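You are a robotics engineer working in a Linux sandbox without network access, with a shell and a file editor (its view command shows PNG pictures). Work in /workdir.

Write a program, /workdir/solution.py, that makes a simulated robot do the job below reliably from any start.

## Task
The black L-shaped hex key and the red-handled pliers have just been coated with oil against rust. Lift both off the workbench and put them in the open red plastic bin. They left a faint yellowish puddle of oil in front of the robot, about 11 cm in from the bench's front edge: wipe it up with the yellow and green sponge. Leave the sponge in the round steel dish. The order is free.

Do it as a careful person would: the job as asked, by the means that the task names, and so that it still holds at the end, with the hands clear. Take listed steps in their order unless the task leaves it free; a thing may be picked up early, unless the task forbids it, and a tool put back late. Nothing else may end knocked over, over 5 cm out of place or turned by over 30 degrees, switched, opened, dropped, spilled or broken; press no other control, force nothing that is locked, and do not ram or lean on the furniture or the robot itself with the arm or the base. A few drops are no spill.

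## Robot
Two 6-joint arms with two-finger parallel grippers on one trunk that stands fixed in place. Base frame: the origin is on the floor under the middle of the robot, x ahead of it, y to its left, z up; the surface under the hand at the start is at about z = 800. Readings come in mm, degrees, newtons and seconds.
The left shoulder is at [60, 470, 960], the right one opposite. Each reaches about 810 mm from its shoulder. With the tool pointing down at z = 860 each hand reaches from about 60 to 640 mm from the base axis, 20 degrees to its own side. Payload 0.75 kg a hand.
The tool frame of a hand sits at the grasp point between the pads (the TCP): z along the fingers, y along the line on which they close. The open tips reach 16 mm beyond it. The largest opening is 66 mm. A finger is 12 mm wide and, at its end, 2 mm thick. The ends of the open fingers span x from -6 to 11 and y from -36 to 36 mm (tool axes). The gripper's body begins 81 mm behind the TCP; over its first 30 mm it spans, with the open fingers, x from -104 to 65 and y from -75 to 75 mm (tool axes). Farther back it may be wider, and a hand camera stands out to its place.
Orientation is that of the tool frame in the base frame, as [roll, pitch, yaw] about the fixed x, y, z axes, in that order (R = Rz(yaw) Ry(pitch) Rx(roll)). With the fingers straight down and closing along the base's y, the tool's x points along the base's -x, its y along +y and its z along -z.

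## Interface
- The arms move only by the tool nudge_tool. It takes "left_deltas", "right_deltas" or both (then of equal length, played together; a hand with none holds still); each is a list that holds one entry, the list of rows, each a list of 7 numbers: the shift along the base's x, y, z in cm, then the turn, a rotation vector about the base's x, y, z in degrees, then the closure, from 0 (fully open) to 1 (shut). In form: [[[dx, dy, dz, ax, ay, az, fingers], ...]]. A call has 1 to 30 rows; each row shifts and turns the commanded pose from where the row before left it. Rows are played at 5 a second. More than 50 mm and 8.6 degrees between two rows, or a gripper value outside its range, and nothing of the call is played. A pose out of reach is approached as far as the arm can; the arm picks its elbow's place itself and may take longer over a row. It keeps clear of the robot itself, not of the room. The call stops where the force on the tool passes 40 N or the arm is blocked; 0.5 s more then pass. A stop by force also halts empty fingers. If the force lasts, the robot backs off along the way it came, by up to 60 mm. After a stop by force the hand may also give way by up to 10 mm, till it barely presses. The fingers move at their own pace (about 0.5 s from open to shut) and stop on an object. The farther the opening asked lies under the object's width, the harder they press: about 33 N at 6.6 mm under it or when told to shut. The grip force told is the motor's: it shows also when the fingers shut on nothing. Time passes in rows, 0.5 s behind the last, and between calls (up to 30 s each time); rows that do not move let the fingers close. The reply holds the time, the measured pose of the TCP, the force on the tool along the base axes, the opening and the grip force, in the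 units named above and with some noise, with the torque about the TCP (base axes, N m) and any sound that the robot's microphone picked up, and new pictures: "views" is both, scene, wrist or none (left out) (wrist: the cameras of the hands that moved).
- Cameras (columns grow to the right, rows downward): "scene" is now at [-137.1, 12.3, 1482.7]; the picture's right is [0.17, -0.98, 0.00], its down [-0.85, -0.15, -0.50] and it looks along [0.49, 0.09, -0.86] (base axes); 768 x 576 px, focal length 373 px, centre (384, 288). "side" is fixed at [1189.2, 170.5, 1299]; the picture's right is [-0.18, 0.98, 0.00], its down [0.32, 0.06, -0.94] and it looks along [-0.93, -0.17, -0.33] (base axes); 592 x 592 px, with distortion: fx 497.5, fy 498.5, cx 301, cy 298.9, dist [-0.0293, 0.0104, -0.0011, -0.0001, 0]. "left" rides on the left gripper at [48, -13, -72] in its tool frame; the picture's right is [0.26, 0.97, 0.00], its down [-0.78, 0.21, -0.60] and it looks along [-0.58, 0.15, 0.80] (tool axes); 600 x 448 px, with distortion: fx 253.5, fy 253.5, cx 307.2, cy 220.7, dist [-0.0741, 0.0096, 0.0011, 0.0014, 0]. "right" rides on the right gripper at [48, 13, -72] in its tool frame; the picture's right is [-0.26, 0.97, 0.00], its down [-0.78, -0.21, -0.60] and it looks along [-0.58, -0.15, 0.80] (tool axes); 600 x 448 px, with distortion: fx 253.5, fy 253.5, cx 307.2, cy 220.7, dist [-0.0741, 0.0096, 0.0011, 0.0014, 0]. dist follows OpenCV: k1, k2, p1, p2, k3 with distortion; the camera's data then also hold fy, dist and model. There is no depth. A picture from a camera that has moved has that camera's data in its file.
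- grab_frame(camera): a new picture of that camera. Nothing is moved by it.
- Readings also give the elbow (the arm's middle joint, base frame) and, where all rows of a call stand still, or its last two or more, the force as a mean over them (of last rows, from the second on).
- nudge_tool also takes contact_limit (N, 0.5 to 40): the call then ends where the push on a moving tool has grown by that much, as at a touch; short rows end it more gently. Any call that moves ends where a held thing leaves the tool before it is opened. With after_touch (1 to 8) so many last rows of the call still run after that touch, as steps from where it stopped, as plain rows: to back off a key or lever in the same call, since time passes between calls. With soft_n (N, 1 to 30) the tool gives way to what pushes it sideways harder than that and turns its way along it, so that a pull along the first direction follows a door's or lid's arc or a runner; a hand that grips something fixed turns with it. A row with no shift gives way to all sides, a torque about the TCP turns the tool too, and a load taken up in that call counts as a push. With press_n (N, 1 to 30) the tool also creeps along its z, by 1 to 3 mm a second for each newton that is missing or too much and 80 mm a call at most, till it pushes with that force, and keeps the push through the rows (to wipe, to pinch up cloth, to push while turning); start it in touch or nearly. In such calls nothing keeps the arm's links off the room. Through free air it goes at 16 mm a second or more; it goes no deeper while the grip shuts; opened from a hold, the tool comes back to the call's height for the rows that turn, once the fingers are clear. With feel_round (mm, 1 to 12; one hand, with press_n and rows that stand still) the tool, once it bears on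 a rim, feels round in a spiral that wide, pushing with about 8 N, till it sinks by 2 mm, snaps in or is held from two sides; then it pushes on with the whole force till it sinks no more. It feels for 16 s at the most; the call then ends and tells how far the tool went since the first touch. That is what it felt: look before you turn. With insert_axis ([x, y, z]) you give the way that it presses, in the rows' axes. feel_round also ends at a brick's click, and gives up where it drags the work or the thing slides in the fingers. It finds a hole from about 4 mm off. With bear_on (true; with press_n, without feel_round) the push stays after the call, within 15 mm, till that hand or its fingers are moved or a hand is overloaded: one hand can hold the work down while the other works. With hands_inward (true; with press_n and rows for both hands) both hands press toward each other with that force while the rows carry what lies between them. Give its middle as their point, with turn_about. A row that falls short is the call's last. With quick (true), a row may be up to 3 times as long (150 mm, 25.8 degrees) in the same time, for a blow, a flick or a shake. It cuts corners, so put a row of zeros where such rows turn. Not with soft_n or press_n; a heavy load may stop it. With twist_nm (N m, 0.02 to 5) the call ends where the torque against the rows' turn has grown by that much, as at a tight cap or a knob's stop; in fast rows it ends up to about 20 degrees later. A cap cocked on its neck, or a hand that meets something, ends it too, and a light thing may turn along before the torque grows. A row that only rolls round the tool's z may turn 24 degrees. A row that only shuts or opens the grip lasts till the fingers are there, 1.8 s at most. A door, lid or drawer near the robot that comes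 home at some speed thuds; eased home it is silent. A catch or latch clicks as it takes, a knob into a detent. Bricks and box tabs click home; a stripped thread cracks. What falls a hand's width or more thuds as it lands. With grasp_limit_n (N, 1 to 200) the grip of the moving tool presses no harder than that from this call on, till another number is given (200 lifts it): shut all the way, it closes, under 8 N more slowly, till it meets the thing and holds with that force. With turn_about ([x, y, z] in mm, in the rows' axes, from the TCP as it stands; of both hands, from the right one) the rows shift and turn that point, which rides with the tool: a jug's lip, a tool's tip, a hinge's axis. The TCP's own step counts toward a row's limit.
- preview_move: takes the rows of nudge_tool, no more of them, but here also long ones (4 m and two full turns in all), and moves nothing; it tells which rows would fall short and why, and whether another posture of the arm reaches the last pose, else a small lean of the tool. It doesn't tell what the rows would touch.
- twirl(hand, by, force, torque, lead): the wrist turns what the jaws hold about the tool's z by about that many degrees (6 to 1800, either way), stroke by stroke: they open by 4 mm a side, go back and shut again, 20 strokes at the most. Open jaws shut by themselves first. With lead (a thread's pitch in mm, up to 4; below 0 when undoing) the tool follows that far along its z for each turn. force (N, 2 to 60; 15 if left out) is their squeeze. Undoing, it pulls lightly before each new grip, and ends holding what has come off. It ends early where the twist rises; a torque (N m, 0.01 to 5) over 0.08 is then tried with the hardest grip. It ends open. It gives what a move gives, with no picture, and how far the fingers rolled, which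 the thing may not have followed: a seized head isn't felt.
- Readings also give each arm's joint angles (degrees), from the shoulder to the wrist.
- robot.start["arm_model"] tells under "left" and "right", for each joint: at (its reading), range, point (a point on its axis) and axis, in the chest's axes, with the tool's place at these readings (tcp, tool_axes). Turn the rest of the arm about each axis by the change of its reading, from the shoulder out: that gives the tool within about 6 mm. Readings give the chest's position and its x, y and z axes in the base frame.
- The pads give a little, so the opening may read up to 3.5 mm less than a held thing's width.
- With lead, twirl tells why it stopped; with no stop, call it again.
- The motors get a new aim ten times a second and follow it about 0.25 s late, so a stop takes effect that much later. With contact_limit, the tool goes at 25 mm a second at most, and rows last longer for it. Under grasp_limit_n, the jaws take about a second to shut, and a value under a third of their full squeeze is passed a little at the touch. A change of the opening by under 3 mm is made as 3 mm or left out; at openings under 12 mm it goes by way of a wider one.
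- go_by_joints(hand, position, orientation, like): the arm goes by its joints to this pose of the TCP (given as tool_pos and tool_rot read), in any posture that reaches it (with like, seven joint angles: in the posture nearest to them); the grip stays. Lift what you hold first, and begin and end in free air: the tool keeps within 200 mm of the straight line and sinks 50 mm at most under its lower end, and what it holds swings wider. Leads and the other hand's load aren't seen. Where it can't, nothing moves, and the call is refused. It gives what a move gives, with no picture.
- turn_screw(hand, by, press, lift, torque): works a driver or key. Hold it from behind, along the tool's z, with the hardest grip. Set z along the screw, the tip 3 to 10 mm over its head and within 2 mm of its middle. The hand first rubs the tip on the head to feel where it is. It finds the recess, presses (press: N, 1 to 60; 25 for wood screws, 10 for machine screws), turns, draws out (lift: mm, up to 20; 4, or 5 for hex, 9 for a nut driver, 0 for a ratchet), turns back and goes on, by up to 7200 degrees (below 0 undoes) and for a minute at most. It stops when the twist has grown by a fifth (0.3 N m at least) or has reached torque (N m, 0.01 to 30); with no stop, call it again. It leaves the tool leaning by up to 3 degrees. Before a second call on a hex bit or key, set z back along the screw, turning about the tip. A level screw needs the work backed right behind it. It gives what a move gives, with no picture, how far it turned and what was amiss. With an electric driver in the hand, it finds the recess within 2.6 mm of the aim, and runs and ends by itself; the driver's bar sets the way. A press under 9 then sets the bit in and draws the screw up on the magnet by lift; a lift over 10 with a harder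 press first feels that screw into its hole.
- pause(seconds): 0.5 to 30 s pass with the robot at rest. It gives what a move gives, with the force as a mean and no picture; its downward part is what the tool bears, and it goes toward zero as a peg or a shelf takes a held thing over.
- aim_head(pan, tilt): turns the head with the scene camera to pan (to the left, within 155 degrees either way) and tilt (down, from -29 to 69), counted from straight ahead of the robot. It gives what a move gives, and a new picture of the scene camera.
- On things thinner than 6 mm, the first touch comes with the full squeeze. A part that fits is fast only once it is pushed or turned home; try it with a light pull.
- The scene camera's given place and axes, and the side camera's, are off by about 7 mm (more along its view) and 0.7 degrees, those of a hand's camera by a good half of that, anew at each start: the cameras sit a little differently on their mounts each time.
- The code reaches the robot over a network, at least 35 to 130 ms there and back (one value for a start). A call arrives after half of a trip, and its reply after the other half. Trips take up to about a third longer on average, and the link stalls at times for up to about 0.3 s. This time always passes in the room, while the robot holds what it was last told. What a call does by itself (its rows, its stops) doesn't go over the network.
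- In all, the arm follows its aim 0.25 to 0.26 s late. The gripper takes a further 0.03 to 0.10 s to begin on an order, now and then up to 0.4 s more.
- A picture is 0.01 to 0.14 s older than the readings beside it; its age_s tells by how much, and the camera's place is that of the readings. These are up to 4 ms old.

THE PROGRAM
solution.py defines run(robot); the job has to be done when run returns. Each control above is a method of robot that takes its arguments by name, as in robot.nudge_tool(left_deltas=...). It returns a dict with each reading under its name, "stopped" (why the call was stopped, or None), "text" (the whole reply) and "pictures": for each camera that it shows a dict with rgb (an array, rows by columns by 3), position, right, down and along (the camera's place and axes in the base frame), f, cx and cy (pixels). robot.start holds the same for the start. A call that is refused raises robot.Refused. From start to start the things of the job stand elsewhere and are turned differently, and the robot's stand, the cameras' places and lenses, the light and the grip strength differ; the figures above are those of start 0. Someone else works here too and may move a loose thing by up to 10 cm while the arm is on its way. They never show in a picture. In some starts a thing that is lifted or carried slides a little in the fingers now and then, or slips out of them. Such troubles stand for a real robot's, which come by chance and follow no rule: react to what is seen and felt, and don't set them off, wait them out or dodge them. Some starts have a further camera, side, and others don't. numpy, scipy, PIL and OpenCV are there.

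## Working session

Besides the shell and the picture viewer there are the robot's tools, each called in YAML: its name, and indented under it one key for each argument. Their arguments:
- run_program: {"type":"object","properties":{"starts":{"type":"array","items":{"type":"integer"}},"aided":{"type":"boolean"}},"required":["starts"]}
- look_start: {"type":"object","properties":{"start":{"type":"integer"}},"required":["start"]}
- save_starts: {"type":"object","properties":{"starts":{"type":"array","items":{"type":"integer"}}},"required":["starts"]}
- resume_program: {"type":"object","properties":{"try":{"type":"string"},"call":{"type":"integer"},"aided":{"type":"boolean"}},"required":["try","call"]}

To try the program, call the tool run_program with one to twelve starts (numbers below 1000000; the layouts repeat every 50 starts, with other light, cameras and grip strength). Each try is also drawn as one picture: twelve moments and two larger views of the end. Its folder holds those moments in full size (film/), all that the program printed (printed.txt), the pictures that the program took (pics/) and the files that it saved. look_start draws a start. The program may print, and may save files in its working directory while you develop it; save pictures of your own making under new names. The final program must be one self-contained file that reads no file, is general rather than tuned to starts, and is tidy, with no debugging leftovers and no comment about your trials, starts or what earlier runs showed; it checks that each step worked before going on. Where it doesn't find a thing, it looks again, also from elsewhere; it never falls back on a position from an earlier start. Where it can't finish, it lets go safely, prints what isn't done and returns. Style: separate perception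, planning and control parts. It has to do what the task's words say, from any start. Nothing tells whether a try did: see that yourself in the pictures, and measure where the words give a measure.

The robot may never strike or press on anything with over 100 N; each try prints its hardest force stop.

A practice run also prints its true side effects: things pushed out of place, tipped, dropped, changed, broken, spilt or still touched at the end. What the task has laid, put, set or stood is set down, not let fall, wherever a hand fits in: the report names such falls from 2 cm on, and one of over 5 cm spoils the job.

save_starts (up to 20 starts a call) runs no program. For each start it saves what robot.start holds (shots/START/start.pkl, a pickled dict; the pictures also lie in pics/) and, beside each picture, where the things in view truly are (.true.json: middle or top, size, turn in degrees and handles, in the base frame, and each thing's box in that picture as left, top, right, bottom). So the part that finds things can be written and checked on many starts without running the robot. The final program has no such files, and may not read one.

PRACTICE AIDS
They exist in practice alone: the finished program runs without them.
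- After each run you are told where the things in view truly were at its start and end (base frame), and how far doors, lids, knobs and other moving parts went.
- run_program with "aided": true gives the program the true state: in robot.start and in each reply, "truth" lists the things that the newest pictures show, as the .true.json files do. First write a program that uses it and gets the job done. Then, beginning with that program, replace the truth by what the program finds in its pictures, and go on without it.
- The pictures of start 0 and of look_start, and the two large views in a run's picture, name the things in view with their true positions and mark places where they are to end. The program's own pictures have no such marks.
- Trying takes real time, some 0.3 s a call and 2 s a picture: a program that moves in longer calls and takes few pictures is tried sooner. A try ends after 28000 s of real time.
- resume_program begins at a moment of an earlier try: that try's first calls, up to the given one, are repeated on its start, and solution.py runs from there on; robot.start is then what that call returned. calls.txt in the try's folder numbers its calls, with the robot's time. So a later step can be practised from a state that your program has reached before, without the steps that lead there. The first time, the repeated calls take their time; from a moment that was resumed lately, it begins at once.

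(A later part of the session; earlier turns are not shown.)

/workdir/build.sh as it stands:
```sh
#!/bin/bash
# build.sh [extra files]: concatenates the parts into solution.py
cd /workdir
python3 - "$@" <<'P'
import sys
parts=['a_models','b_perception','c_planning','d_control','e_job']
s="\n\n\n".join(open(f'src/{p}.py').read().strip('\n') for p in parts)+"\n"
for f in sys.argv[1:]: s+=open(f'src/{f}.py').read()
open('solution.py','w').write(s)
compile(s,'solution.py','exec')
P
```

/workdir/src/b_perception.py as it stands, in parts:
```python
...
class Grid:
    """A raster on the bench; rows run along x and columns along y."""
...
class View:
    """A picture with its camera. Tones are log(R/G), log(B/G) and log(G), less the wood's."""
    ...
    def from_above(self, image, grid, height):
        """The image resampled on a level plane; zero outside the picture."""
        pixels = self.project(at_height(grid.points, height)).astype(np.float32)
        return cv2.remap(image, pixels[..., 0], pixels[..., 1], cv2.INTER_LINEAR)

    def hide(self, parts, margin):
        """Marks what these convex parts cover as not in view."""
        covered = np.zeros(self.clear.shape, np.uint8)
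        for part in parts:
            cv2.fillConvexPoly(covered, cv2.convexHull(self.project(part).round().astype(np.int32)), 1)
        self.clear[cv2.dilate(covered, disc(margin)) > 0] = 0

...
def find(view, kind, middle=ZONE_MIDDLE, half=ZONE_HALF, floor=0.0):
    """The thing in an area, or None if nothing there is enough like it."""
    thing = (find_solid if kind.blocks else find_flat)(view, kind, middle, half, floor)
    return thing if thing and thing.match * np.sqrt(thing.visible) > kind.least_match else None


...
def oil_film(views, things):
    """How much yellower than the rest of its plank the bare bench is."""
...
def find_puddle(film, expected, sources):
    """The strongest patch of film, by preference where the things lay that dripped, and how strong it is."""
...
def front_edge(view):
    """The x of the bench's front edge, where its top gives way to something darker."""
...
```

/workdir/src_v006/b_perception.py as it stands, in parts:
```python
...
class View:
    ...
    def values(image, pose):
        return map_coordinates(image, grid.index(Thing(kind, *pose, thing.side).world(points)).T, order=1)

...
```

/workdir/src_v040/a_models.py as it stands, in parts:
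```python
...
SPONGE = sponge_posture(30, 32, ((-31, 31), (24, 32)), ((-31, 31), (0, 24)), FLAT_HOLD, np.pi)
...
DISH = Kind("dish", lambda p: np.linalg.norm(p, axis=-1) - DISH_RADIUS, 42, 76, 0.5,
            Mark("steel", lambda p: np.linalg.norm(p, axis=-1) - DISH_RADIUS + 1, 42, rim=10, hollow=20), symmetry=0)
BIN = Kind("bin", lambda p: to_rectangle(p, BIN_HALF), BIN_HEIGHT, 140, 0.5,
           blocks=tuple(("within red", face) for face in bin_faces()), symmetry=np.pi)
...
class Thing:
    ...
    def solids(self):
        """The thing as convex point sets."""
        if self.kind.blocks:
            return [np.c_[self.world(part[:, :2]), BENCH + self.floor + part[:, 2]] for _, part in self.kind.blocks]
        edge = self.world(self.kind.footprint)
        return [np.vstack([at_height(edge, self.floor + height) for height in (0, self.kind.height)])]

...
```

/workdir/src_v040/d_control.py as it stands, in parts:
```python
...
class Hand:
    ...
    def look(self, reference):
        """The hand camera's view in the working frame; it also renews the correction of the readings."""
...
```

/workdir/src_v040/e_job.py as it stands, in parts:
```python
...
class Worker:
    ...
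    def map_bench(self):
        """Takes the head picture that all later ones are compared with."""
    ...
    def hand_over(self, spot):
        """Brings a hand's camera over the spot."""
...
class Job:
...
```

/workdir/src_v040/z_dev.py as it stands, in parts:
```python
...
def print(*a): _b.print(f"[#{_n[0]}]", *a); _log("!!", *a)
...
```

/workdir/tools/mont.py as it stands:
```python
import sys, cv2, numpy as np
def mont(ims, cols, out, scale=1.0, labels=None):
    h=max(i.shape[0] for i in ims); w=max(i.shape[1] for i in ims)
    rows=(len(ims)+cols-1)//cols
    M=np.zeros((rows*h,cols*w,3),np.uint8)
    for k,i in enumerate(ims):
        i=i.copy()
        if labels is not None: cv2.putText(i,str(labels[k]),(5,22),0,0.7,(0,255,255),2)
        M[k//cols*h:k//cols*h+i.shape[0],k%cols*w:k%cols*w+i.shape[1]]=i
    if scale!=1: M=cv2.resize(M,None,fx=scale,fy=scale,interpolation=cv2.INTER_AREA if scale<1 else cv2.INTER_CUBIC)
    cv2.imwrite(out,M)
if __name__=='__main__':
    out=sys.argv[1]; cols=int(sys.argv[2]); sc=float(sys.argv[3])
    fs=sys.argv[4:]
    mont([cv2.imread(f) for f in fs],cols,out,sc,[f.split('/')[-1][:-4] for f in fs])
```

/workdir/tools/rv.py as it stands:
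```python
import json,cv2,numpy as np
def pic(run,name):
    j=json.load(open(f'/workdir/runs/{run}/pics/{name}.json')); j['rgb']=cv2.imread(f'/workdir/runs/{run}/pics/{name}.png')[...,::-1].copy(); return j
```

View /workdir/view/m.png

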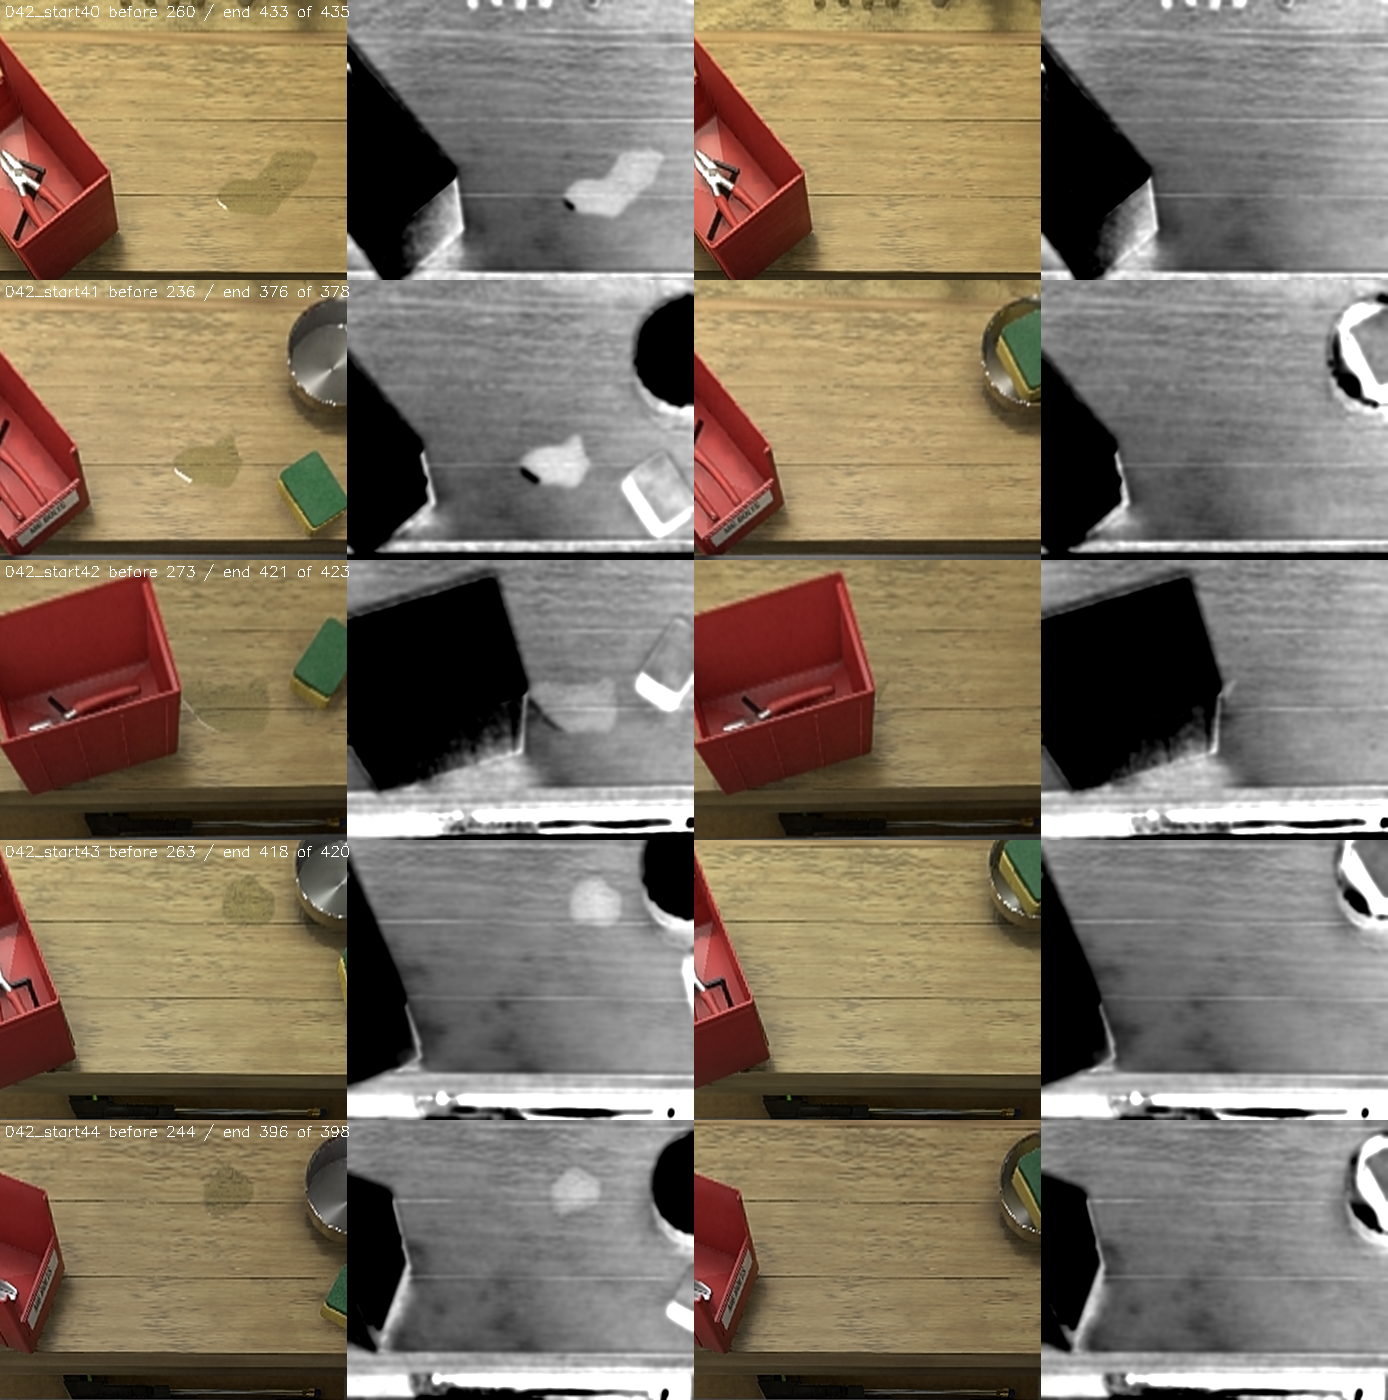

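View /workdir/view/m2.png

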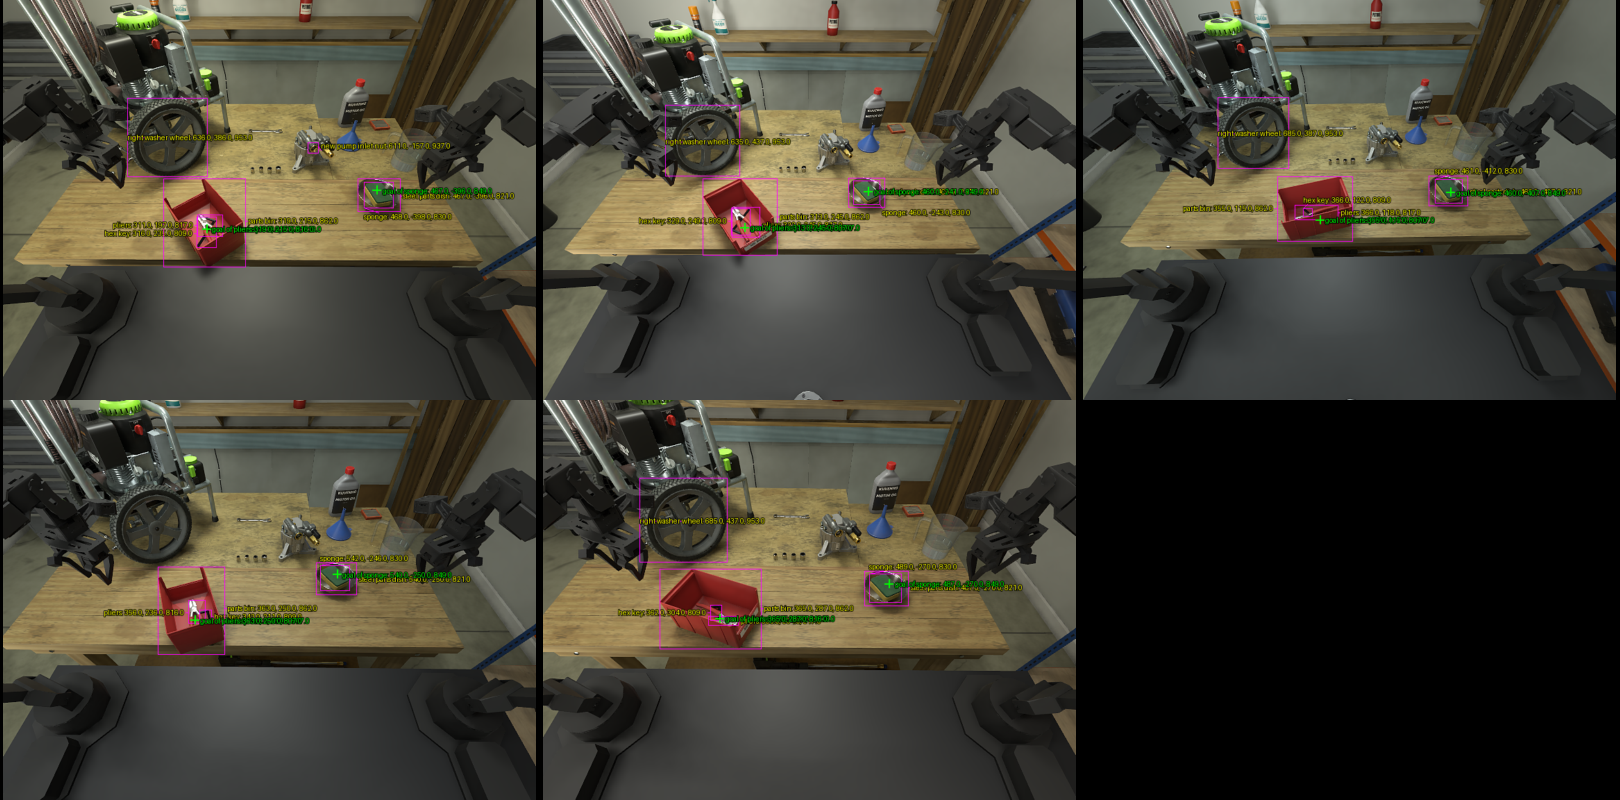

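```bash
cd /workdir; ls runs/042_start42/pics | grep png | tr '\n' ' '; python - <<'P'
import sys; sys.path.insert(0,'/workdir/tools')
from mont import mont
import cv2
ims=[cv2.resize(cv2.imread(f'/workdir/runs/042_start42/pics/{n}_scene.png')[230:350,330:490],None,fx=4,fy=4,interpolation=cv2.INTER_CUBIC) for n in ('008','274','422')]
mont(ims,3,'/workdir/view/m.png',1.0,['start','before','end'])
P
```

```text
000_left.png 000_right.png 000_scene.png 000_side.png 004_scene.png 005_scene.png 006_left.png 007_right.png 008_scene.png 009_scene.png 010_scene.png 013_left.png 015_left.png 018_left.png 021_scene.png 022_left.png 035_left.png 041_left.png 071_scene.png 072_left.png 091_scene.png 108_left.png 113_scene.png 114_right.png 120_right.png 125_scene.png 126_right.png 134_right.png 139_right.png 163_scene.png 164_right.png 179_scene.png 197_scene.png 198_left.png 207_left.png 213_left.png 238_scene.png 239_left.png 257_scene.png 270_left.png 273_scene.png 274_scene.png 275_scene.png 277_scene.png 278_right.png 284_right.png 289_right.png 296_right.png 299_right.png 312_scene.png 313_right.png 319_scene.png 393_scene.png 394_right.png 403_scene.png 415_right.png 417_right.png 418_right.png 421_scene.png 422_scene.png 423_scene.png 
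```

View /workdir/view/m.png

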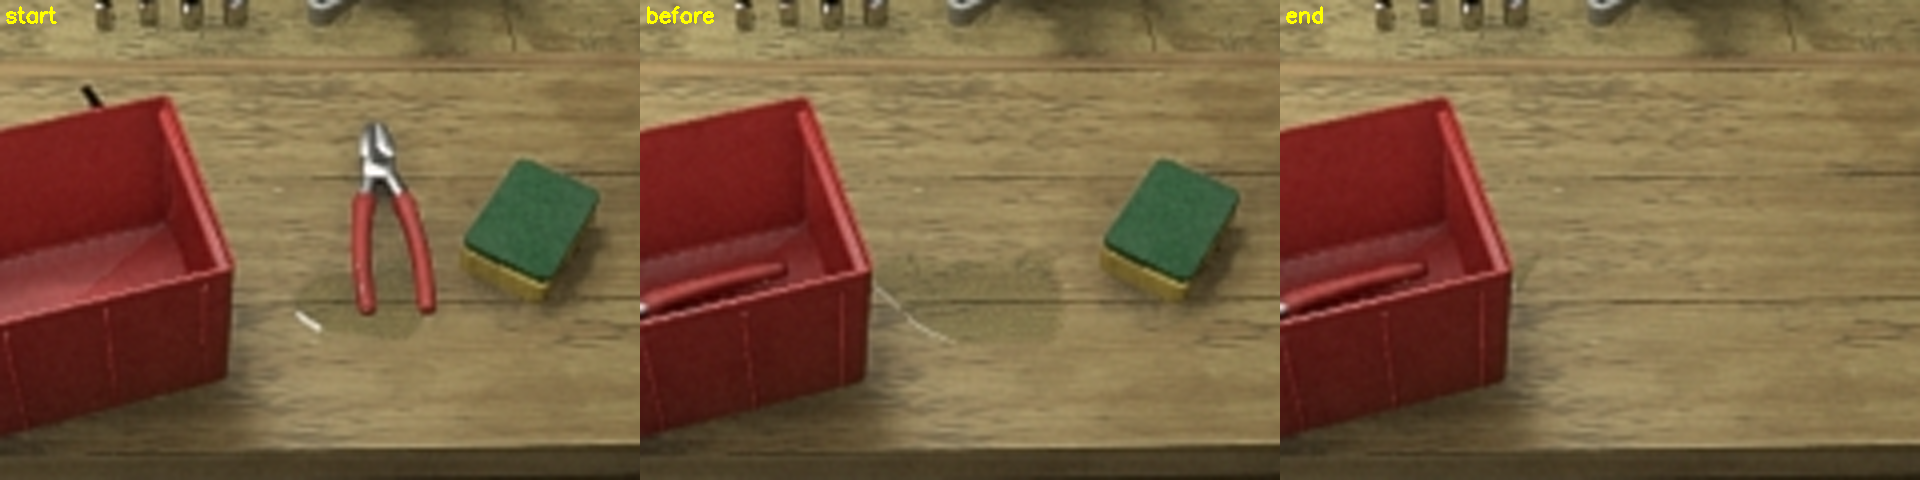

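```bash
cd /workdir; a=runs/042_start42/pics; python tools/mont.py view/m.png 3 0.85 $a/139_right.png $a/163_scene.png $a/179_scene.png $a/198_left.png $a/207_left.png $a/213_left.png $a/238_scene.png $a/239_left.png $a/313_right.png
```

```text
(no output)
```

View /workdir/view/m.png

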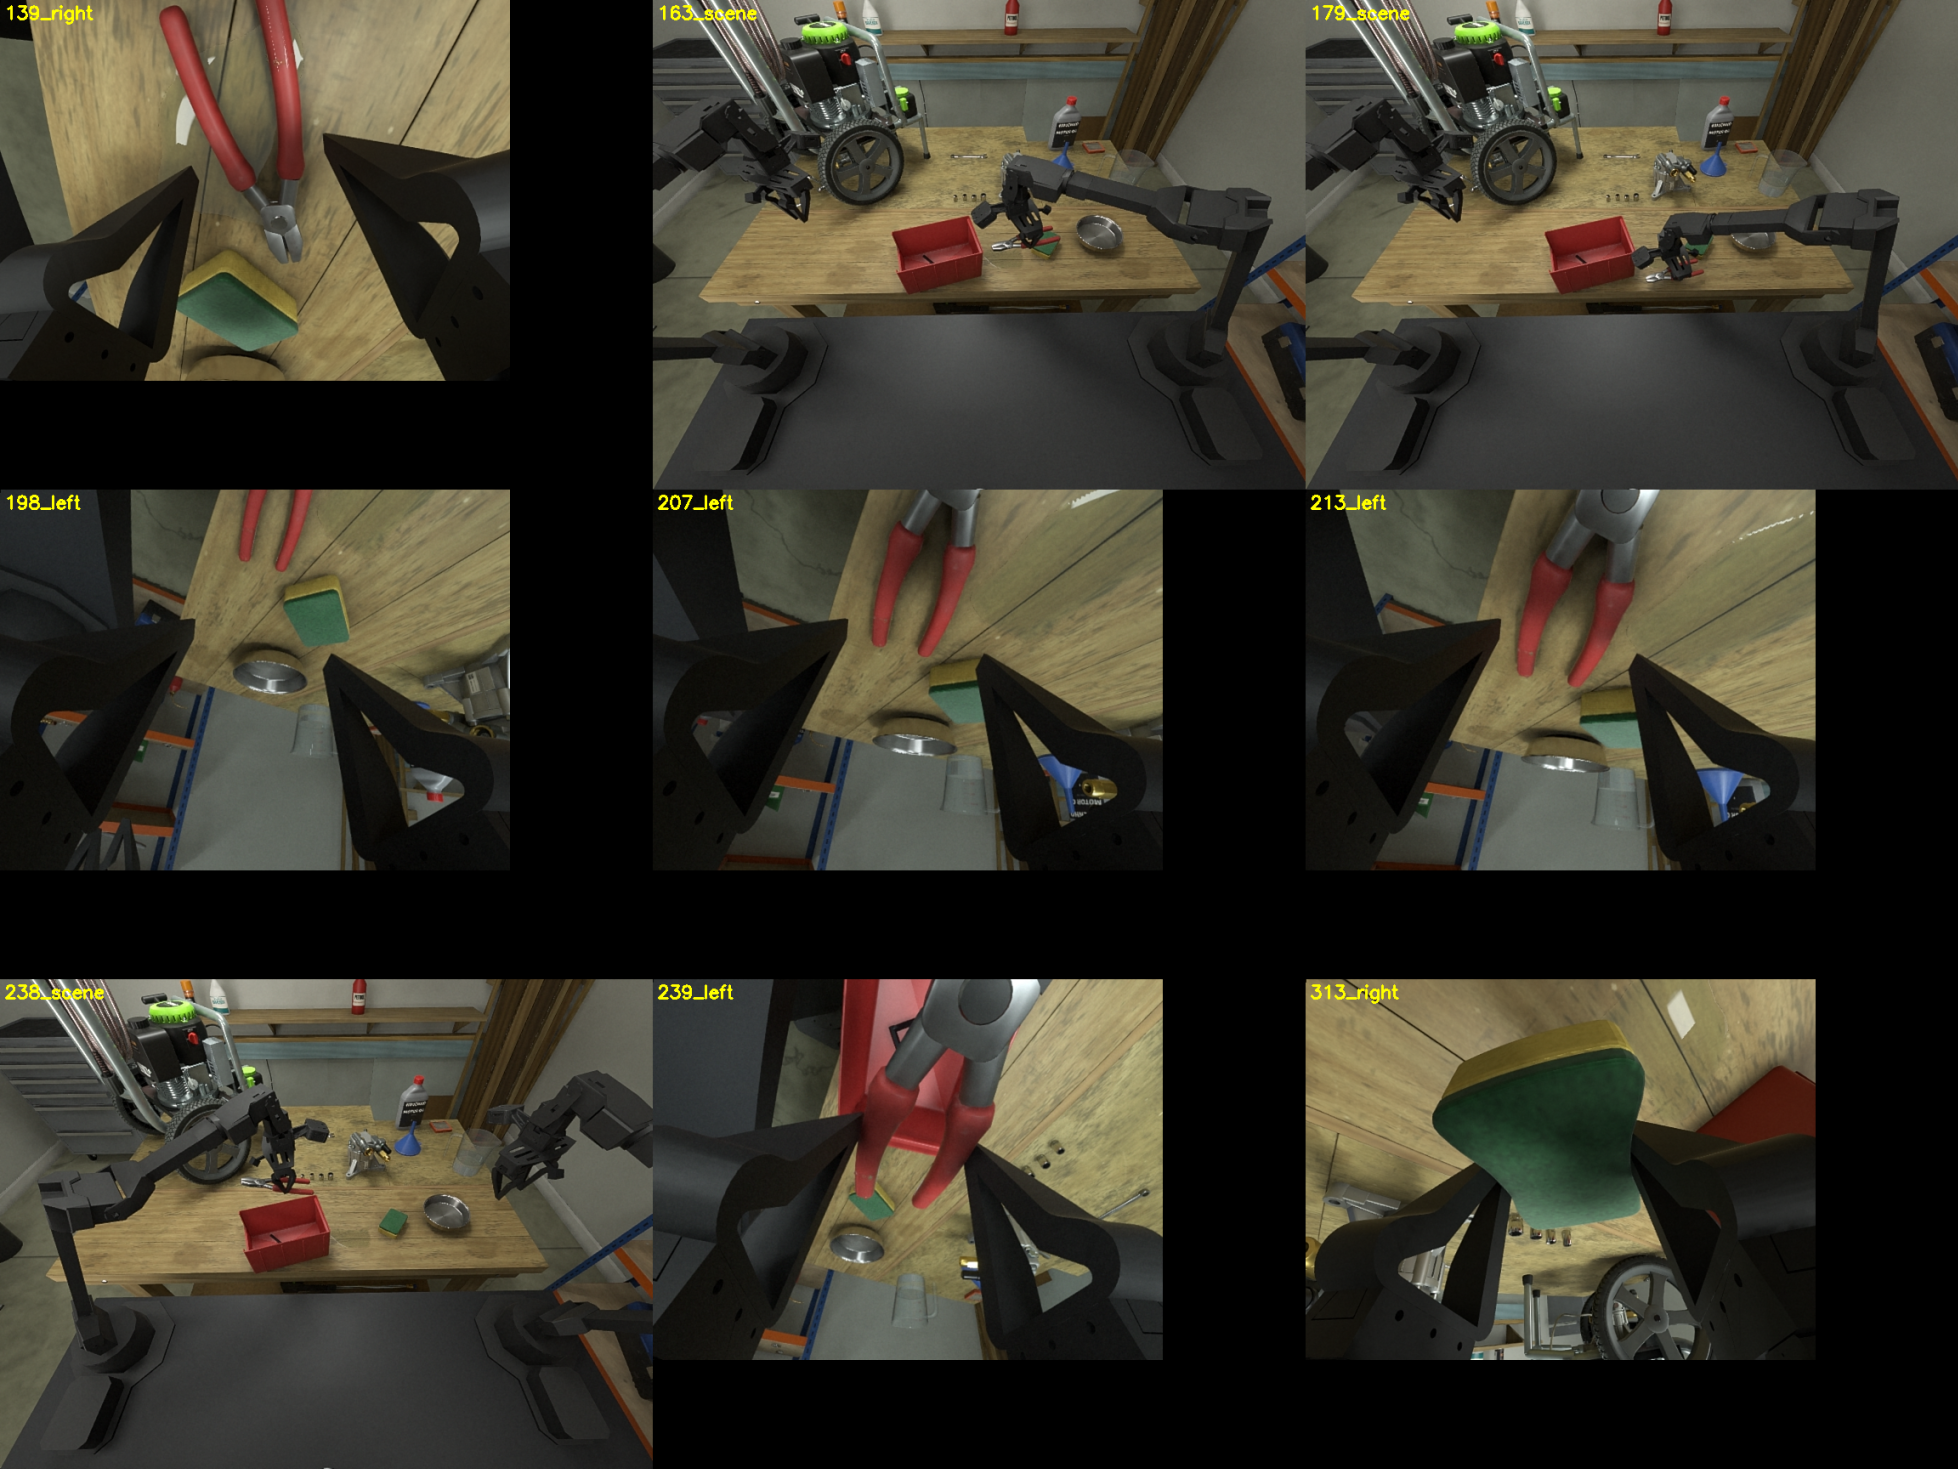

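```bash
cd /workdir; tail -4 runs/042_start42/calls.txt; cat > src/z_peek.py <<'P'


def run(robot):
    job = Job(robot)
    w = job.worker
    w.map_bench()
    print(w.things)
    for k, spot in enumerate([(390, -40), (420, -20)]):
        view = w.look(w.hand_over(np.array(spot, float)))
        g = Grid((400, -40), (120, 140), 0.4)
        cv2.imwrite(f"top{k}.png", view.from_above(view.rgb, g, 0)[::-1, ::-1, ::-1])
P
./build.sh z_peek; python - <<'P'
import sys; sys.path.insert(0,'/workdir/tools')
from mont import mont
import cv2
ns=('091','113','125','163')
ims=[cv2.resize(cv2.imread(f'/workdir/runs/042_start42/pics/{n}_scene.png')[230:350,330:490],None,fx=3,fy=3,interpolation=cv2.INTER_CUBIC) for n in ns]
mont(ims,4,'/workdir/view/m2.png',1.0,ns)
P
```

```text
380 533.6 s nudge_tool
381 533.7 s grab_frame
382 534.9 s grab_frame
383 535.1 s grab_frame
```

View /workdir/view/m2.png

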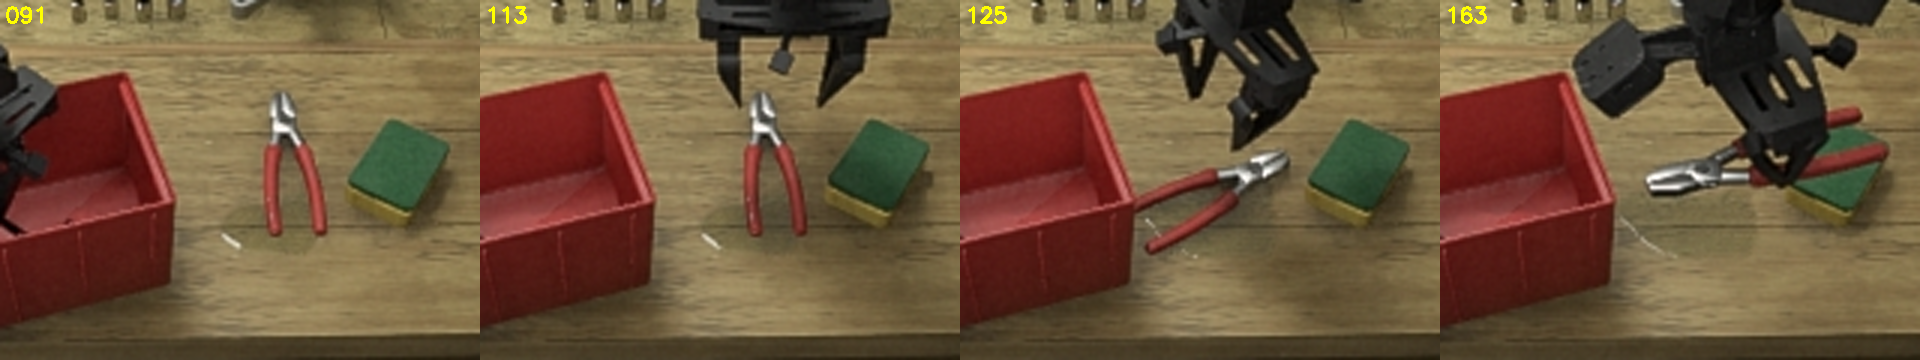

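resume_program:
  try: "042_start42"
  call: 383

```text
start 42: the program ran to its end; ended at 550 s after 10 calls; force stops 3, the hardest at 40 N; side effects: none; picture: runs/043_start42/film.png
truly, at the start (base frame, mm): hex key middle [545.0, 52.0, 805.0], turned -62.0 degrees; parts bin middle [356.0, 114.0, 862.0], turned -164.0 degrees; pliers middle [451.0, -138.0, 808.0], turned 0.0 degrees; sponge middle [428.0, -228.0, 816.0]; steel parts dish middle [460.0, -407.0, 821.0], turned 69.0 degrees; new pump inlet nut middle [661.0, -157.0, 937.0], turned to -0.0 degrees (shut 0.0, open 360.0)
truly, at the end (base frame, mm): hex key middle [366.0, 122.0, 809.0], turned -43.0 degrees; parts bin middle [355.0, 115.0, 862.0], turned -165.0 degrees; pliers middle [366.0, 118.0, 817.0], turned 108.0 degrees; sponge middle [461.0, -412.0, 830.0]; steel parts dish middle [460.0, -407.0, 821.0], turned 69.0 degrees; new pump inlet nut middle [661.0, -157.0, 937.0], turned to -0.0 degrees (shut 0.0, open 360.0); socket middle [669.0, -28.0, 813.0], turned -55.0 degrees; socket middle [665.0, 8.0, 813.0], turned -75.0 degrees; socket middle [669.0, 44.0, 813.0], turned -95.0 degrees; socket middle [665.0, 80.0, 813.0], turned -115.0 degrees; new pump middle [750.0, -150.0, 876.0], turned 110.0 degrees; new pump soap barb middle [753.0, -234.0, 880.0], slid to 0.0 (shut 0.0, open 0.0); right washer wheel middle [685.0, 387.0, 953.0], turned to 0.0 degrees (shut 0.0, open 360.0)
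truly, parts that move: new pump inlet nut turns from 0 (shut) to 360 (open) degrees: -0 at the start, -0 to -0 on the way, -0 at the end; right washer wheel turns from 0 (shut) to 360 (open) degrees: 0 at the start, 0 to 0 on the way, 0 at the end; oil filler neck slides from 0 (shut) to 0 (open) mm: -0 at the start, -0 to -0 on the way, -0 at the end; new pump soap barb slides from 0 (shut) to 0 (open) mm: 0 at the start, 0 to 0 on the way, 0 at the end
7.66666667,  32.        ],
       [ 42.36666667,  30.10683603,  32.        ],
       [ 39.03333333,  31.        ,  32.        ]])), ('yellow', array([[-45.7       , -24.33333333,   0.        ],
       [-44.80683603, -27.66666667,   0.        ],
       [-42.36666667, -30.10683603,   0.        ],
       [-39.03333333, -31.        ,   0.        ],
       [-45.7       , -24.33333333,  24.        ],
       [-44.80683603, -27.66666667,  24.        ],
       [-42.36666667, -30.10683603,  24.        ],
       [-39.03333333, -31.        ,  24.        ],
       [-39.03333333,  31.        ,   0.        ],
       [-42.36666667,  30.10683603,   0.        ],
       [-44.80683603,  27.66666667,   0.        ],
       [-45.7       ,  24.33333333,   0.        ],
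       [-39.03333333,  31.        ,  24.        ],
       [-42.36666667,  30.10683603,  24.        ],
       [-44.80683603,  27.66666667,  24.        ],
       [-45.7       ,  24.33333333,  24.        ],
       [ 45.7       , -24.33333333,   0.        ],
       [ 39.03333333, -31.        ,   0.        ],
       [ 42.36666667, -30.10683603,   0.        ],
       [ 44.80683603, -27.66666667,   0.        ],
       [ 45.7       , -24.33333333,  24.        ],
       [ 39.03333333, -31.        ,  24.        ],
       [ 42.36666667, -30.10683603,  24.        ],
       [ 44.80683603, -27.66666667,  24.        ],
       [ 45.7       ,  24.33333333,   0.        ],
       [ 44.80683603,  27.66666667,   0.        ],
       [ 42.36666667,  30.10683603,   0.        ],
       [ 39.03333333,  31.        ,   0.        ],
       [ 45.7       ,  24.33333333,  24.        ],
       [ 44.80683603,  27.66666667,  24.        ],
       [ 42.36666667,  30.10683603,  24.        ],
       [ 39.03333333,  31.        ,  24.        ]]))), holds=(Hold(point=(0, 0), cost=0.0, openings=((66, 0),), widths=(45, 60), release=66, rolls=(), direction=0.0, force=7, give=19, height=9, most_spread=inf), Hold(point=(-12, 0), cost=1.0, openings=((66, 0),), widths=(45, 60), release=66, rolls=(), direction=0.0, force=7, give=19, height=9, most_spread=inf), Hold(point=(12, 0), cost=1.0, openings=((66, 0),), widths=(45, 60), release=66, rolls=(), direction=0.0, force=7, give=19, height=9, most_spread=inf)), symmetry=3.141592653589793, handed=False, hinged=False), x=np.float64(476.5005704512361), y=np.float64(-417.6064461784034), yaw=np.float64(3.4253548363418895), side=1, floor=0.0, spread=0.0, match=np.float32(0.687643), visible=np.float64(0.9998981047483188))}
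```

```bash
cd /workdir; ./build.sh; cmp solution.py solution_v040.py; ls runs/043_start42 runs/043_start42/pics; python tools/mont.py view/m.png 2 1.0 runs/043_start42/top0.png runs/043_start42/top1.png
```

```text
runs/043_start42:
calls.txt
film
film.png
pics
printed.txt
solution.py
top0.png
top1.png

runs/043_start42/pics:
430_scene.json
430_scene.png
431_scene.json
431_scene.png
432_scene.json
432_scene.png
433_left.json
433_left.png
434_right.json
434_right.png
435_scene.json
435_scene.png
436_scene.json
436_scene.png
438_right.json
438_right.png
440_right.json
440_right.png
```

View /workdir/view/m.png

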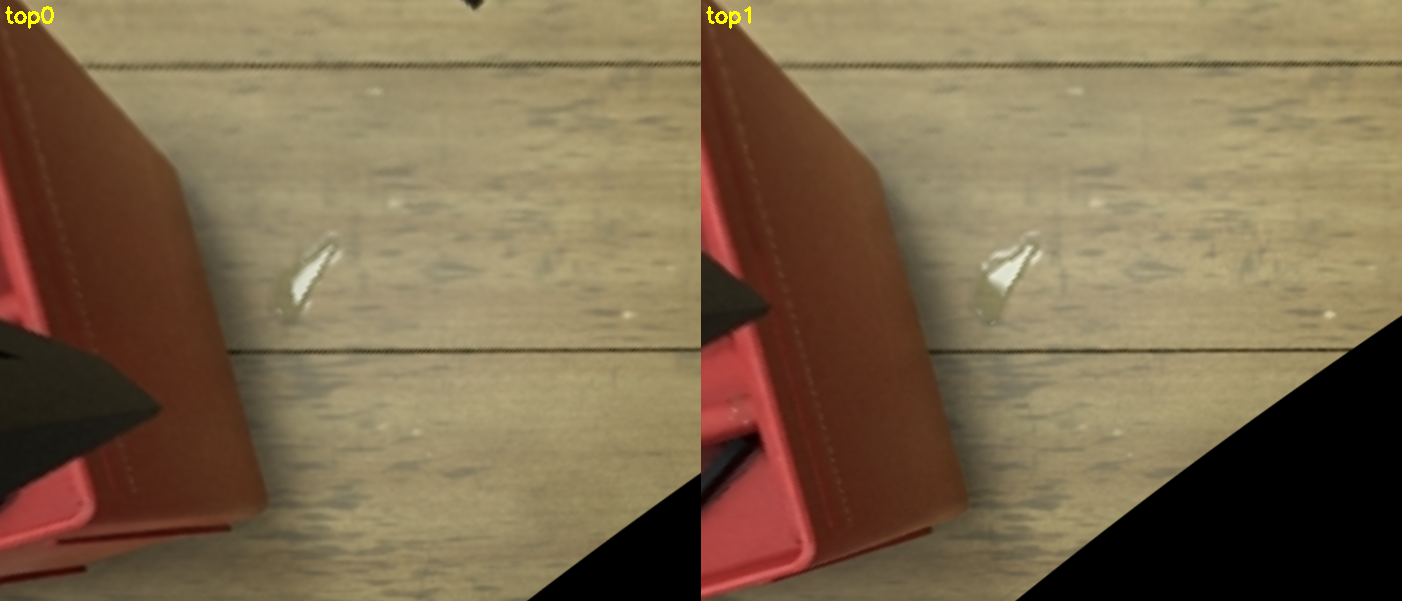

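```bash
cd /workdir; cat tools/dev.py | head -60; cat src/z_dev.py | cut -c1-200 | head -80; cat tools/t_oil3.py | head -50
```

```text
"""helpers for offline work on saved runs"""
import sys, json, glob, cv2, numpy as np
sys.path.insert(0,'/workdir/tools')
from mont import mont
_src="\n\n".join(open(f'/workdir/src/{p}.py').read() for p in ['a_models','b_perception','c_planning','d_control','e_job'])
exec(compile(_src,'sol','exec'),globals())
from rv import pic
np.set_printoptions(precision=2,suppress=True,linewidth=200)
def ft(t): return "None" if t is None else f"{t.kind.name}({t.x:.1f},{t.y:.1f},{t.yaw/DEG:.1f},{t.side}{' s%.0f'%(t.spread/DEG) if getattr(t,'spread',0) else ''} m{t.match:.2f} v{t.visible:.2f})"
def hand_view(run,name,ref):
    p=pic(run,name); v=View(p,ref.wood_tone)
    dark=(cv2.morphologyEx((v.rgb.max(2)<70).astype(np.uint8),cv2.MORPH_OPEN,disc(14)))
    v.clear[cv2.dilate(dark,disc(6))>0]=0
    ok=register(v,ref,12,4*DEG)
    return v,ok
def top(v,xy,half,height,step=0.5):
    g=Grid(xy,half,step); return g,v.from_above(v.rgb,g,height)[...,::-1].copy()
def draw(im,g,pts,col=(0,255,255)):
    for i,j in g.index(pts): cv2.circle(im,(int(round(j)),int(round(i))),1,col,-1)


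# ---------------------------------------------------------------- development only
import time as _time, traceback as _tb, builtins as _b
np.set_printoptions(precision=1, suppress=True, linewidth=220)
_out = open("log.txt", "w")
def _log(*a): _b.print(*a, file=_out, flush=True)
def print(*a): _b.print(f"[#{_n[0]}]", *a); _log("!!", *a)
def _fp(p): return f"{np.asarray(p)[:3]} {np.asarray(p)[3:] / DEG}"
def _ft(t): return "None" if t is None else f"{t.kind.name}{[k is t.kind for k in SPONGE_POSTURES].index(True) if t.kind == SPONGE else ""}({t.x:.1f},{t.y:.1f},{t.yaw / DEG:.1f},{t.side}{" s%.0f" % (t
def _fg(g): return f"{g.kind.name} at {g.hold.point} turn {g.turn / DEG:.0f} lean {g.lean / DEG:.0f} roll {g.roll / DEG:.0f} open {g.opening}"
def _wrap(owner, name, after):
    inner = getattr(owner, name) if not isinstance(owner, dict) else owner[name]
    def outer(*a, **k):
        t = _time.process_time()
        r = inner(*a, **k)
        after(r, _time.process_time() - t, *a, **k)
        return r
    owner.__setitem__(name, outer) if isinstance(owner, dict) else setattr(owner, name, outer)
def _before(owner, name, before):
    inner = getattr(owner, name)
    def outer(*a, **k):
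        before(*a, **k)
        return inner(*a, **k)
    setattr(owner, name, outer)
_n = [0]
def _call(r, dt, link, control, **k):
    _n[0] += 1
    h = "left" if "left_deltas" in k else "right"
    extra = {a: b for a, b in k.items() if "deltas" not in a}
    if control == "nudge_tool":
        rows = np.array(k[h + "_deltas"][0])
        _log(f"    #{_n[0]} t{r['t']:.0f} {h} {len(rows)} rows {rows[:, :3].sum(0) * 10} {extra or ''} -> w {r[h + '_width']} g {r[h + '_gripper_force']} F {r[h + '_ft_force']}", ("STOP " + r["stopped
              "".join(" | " + l for l in r["text"].splitlines() if "sound" in l.lower() or "hear" in l.lower()))
    if "truth" in r and r.get("pictures"):
        _log("      truth", "; ".join(f"{t['name'][-6:]} {np.array(t['centre'])} y{t.get('yaw')} t{t.get('tilt')}" for t in r["truth"] if t["name"] in ("hex key", "pliers", "sponge", "parts bin", "ste
_wrap(Link, "call", _call)
_wrap(Link, "head_picture", lambda r, dt, link: _n.__setitem__(0, _n[0] + 1))
_wrap(Hand, "follow", lambda r, dt, h, poses, *a, **k: _log(f"      goal {_fp(h.arm.unwound(poses[-1]))} err {_fp(h.pose - h.arm.unwound(poses[-1]))}"))
_ok = [None]
_wrap(globals(), "register", lambda r, *a: _ok.__setitem__(0, r))
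_wrap(Hand, "look", lambda r, dt, h, ref: _log(f"  look {h.arm.name} ok={_ok[0]} shift {h.shift} twist {Rotation.from_matrix(h.twist).as_rotvec(degrees=True)} pose {_fp(h.pose)} offs {h.camera_offsets
_wrap(Worker, "survey", lambda r, dt, j: _log(f"  survey #{_n[0]} moved={r}", " ".join(_ft(t) for t in j.things.values()) if r else ""))
_wrap(globals(), "track", lambda r, dt, v, t, *a: _log(f"  track {_ft(t)} -> {_ft(r)}"))
_wrap(globals(), "shows_in_bin", lambda r, dt, v, k, b: _log(f"  in bin {k.name} {r} {_ft(find_flat(v, PLIERS_ON_RED if k is PLIERS else k, b.xy, 90, BIN_FLOOR + 2))}"))
_wrap(globals(), "find_puddle", lambda r, dt, *a: _log(f"  puddle {OIL.points[r[0]].mean(0)} area {r[0].sum() * 4} strength {r[1]:.3f}"))
_wrap(globals(), "sponge_hangs", lambda r, dt, v, p, fl: _log(f"  hangs {r} #{_n[0]} z {p[2]:.0f} area", v.from_above(broad_patches(v.colours["green"] + v.colours["yellow"]), Grid(p, 110, 1.0), fl + 3
_wrap(globals(), "denting_finger", lambda r, dt, v, p: _log(f"  dent {r} #{_n[0]}"))
_before(Hand, "open_rising", lambda h, o: _log(f"  RELEASE sponge from z {h.pose[2]:.1f}"))
_wrap(globals(), "oil_left", lambda r, dt, film, p, s: _log(f"  oil left {r.sum() * 4} mm2; film max {film[p].max():.3f} mean {film[p].mean():.3f} of {s:.3f}"))
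_k = [0]
def _film(r, dt, *a):
    _k[0] += 1
    im = cv2.cvtColor(np.clip(r / 0.08 * 255, 0, 255).astype(np.uint8), cv2.COLOR_GRAY2BGR)
    cv2.imwrite(f"oil{_k[0]}.png", im[::-1, ::-1])
_wrap(globals(), "oil_film", _film)
_wrap(globals(), "map_clutter", lambda r, dt, v, e: (cv2.imwrite("ground.png", np.clip(r, 0, 255).astype(np.uint8)[::-1, ::-1]), _log(f"  edge {e}")))
def _held(v, dt, h, ref):
    if h.grip:
        im = v.rgb[..., ::-1].copy(); p = h.pose
        n = len(h.grip.load) // 2
        for x, y in v.project((h.grip.load[:n] + h.grip.load[n:]) / 2 @ orientation(p).T + p[:3]): cv2.circle(im, (int(x), int(y)), 2, (0, 255, 255), -1)
        cv2.imwrite(f"held{_n[0]:03d}.png", im)
_wrap(Hand, "look", _held)
_before(Hand, "open", lambda h, o: h.grip and _log(f"  RELEASE {h.grip.kind.name} z {h.pose[2]:.1f} load low {(h.grip.load @ orientation(h.pose).T)[:, 2].min() + h.pose[2]:.0f} high {(h.grip.load @ or
_before(Worker, "take", lambda w, plan: _log(f"TAKE {plan.arm.name} {_fg(plan.grip)} cost {plan.cost:.1f} {_fp(plan.pose)}"))
_before(Worker, "set_down", lambda w, plan, *a: _log(f"PUT {plan.arm.name} {plan.grip.kind.name} cost {plan.cost:.1f} {_fp(plan.pose)}"))
_before(Worker, "wipe", lambda w, plan: _log(f"WIPE {plan.arm.name} cost {plan.cost:.1f} {_fp(plan.pose[0, 0])} {plan.pose[..., :2].round().tolist()}"))
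_before(Worker, "search", lambda w, kind: _log(f"SEARCH {kind.name}"))
_carry = Job.carry_out
def _carry_out(job):
    try:
        _carry(job)
    except Exception:
        print(_tb.format_exc()); raise
Job.carry_out = _carry_out
_wrap(globals(), "mount_error", lambda r, dt, h, looks: _log(f"  MOUNT {r[:3]} {r[3:] / DEG} from {len(looks)} {dt:.1f}s"))
import sys; sys.path.insert(0,'tools')
from mont import mont; from geo import load; from rv import pic
exec("\n".join(open(f'src/{p}.py').read() for p in ['a_models','b_perception']))
def robot_parts(d,h):
    R=Rotation.from_euler('xyz',d[h+'_tool_rot'],degrees=True).as_matrix(); p=np.array(d[h+'_tool_pos']); s=1 if h=='left' else -1
    cube=corners(*[(-35,35)]*3); el=np.array(d[h+'_elbow'])
    return [q@R.T+p for q in finger_parts(66)+body_parts(s)]+[np.vstack([cube+el,cube+e]) for e in (p-WRIST*R[:,2],np.array([60,470*s,960]))]
ims=[];lab=[]
def add(v,th,src,name):
    film,bare=oil_film([v],th); m,level=find_puddle(film,src)
    im=cv2.cvtColor(np.clip(film/0.08*255,0,255).astype(np.uint8),cv2.COLOR_GRAY2BGR); im[~bare]=(90,0,0)
    cv2.drawContours(im,cv2.findContours(m.astype(np.uint8),cv2.RETR_EXTERNAL,cv2.CHAIN_APPROX_NONE)[0],-1,(0,0,255),1)
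    ims.append(im[::-1,::-1][:,50:350].copy()); lab.append(f'{name} {level:.3f}')
for s in range(28):
    d,T=load(s); v=View(d['pictures']['scene']); v.hide(robot_parts(d,'left')+robot_parts(d,'right'),8)
    b=find(v,BIN); v.hide(b.solids(),1); th=[b]+[find(v,k) for k in (KEY,PLIERS,SPONGE,DISH)]
    if s==0: src=th[1:3]
    add(v,th,th[1:3],s)
for n in ('091_scene','128_scene'):
    v=View(pic('005_start0',n)); add(v,[find(v,k) for k in (BIN,SPONGE)],src,n[:3])
mont(ims,5,'view/a.png',1,lab)
v=View(pic('005_start0','128_scene')); sp=find(v,SPONGE); print(sp,find(v,DISH).match); sp=refine(v,replace(sp,floor=14)); v.hide(sp.solids(),3); d=find(v,DISH); print(sp.xy,sp.match,d.xy,d.match,d.visible)
```

```bash
cd /workdir; cat > tools/t_oil4.py <<'P'
"""t_oil4.py run...: film, what can be judged, and the puddle, before wiping and at the end"""
import sys,os; sys.path.insert(0,'tools')
from dev import *
import inspect
def triples(r):
    n=sorted(int(os.path.basename(f).split('_')[0]) for f in glob.glob(f'runs/{r}/pics/*_scene.png'))
    t=[n[i] for i in range(len(n)-2) if n[i+2]-n[i]==2 and n[i]>20]
    return t[0],t[-1]
def scene(r,n):
    vs=[View(pic(r,f'{n+i:03d}_scene')) for i in (1,2)]
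    v=View(pic(r,f'{n:03d}_scene')); th={}
    for k in (BIN,SPONGE,DISH):
        t=find(v,k)
        if t: th[k]=t; v.hide(t.solids() if k in (BIN,SPONGE) else [],1)
    return vs,th,v
if __name__=='__main__':
    ims=[];lab=[]
    for r in sys.argv[1:]:
        m=None
        for n in triples(r):
            vs,th,v=scene(r,n)
            film=oil_film(vs,th.values())
            if m is None: m,level=find_puddle(film,np.array([front_edge(v)+110,0]),[])
            im=cv2.cvtColor(np.clip(film/0.08*255,0,255).astype(np.uint8),cv2.COLOR_GRAY2BGR); im[film==0]=(90,0,0)
            im=cv2.resize(im,None,fx=2,fy=2,interpolation=0)
            cv2.drawContours(im,cv2.findContours(cv2.resize(m.astype(np.uint8),None,fx=2,fy=2,interpolation=0),cv2.RETR_EXTERNAL,cv2.CHAIN_APPROX_NONE)[0],-1,(0,0,255),1)
            ims.append(im[::-1,::-1][40:,250:650].copy()); lab.append(f'{r[-2:]} {level:.3f}')
    mont(ims,4,'view/m.png',1,lab)
P
python tools/t_oil4.py 042_start42 042_start40 040_start30 042_start43
```

```text
(no output)
```

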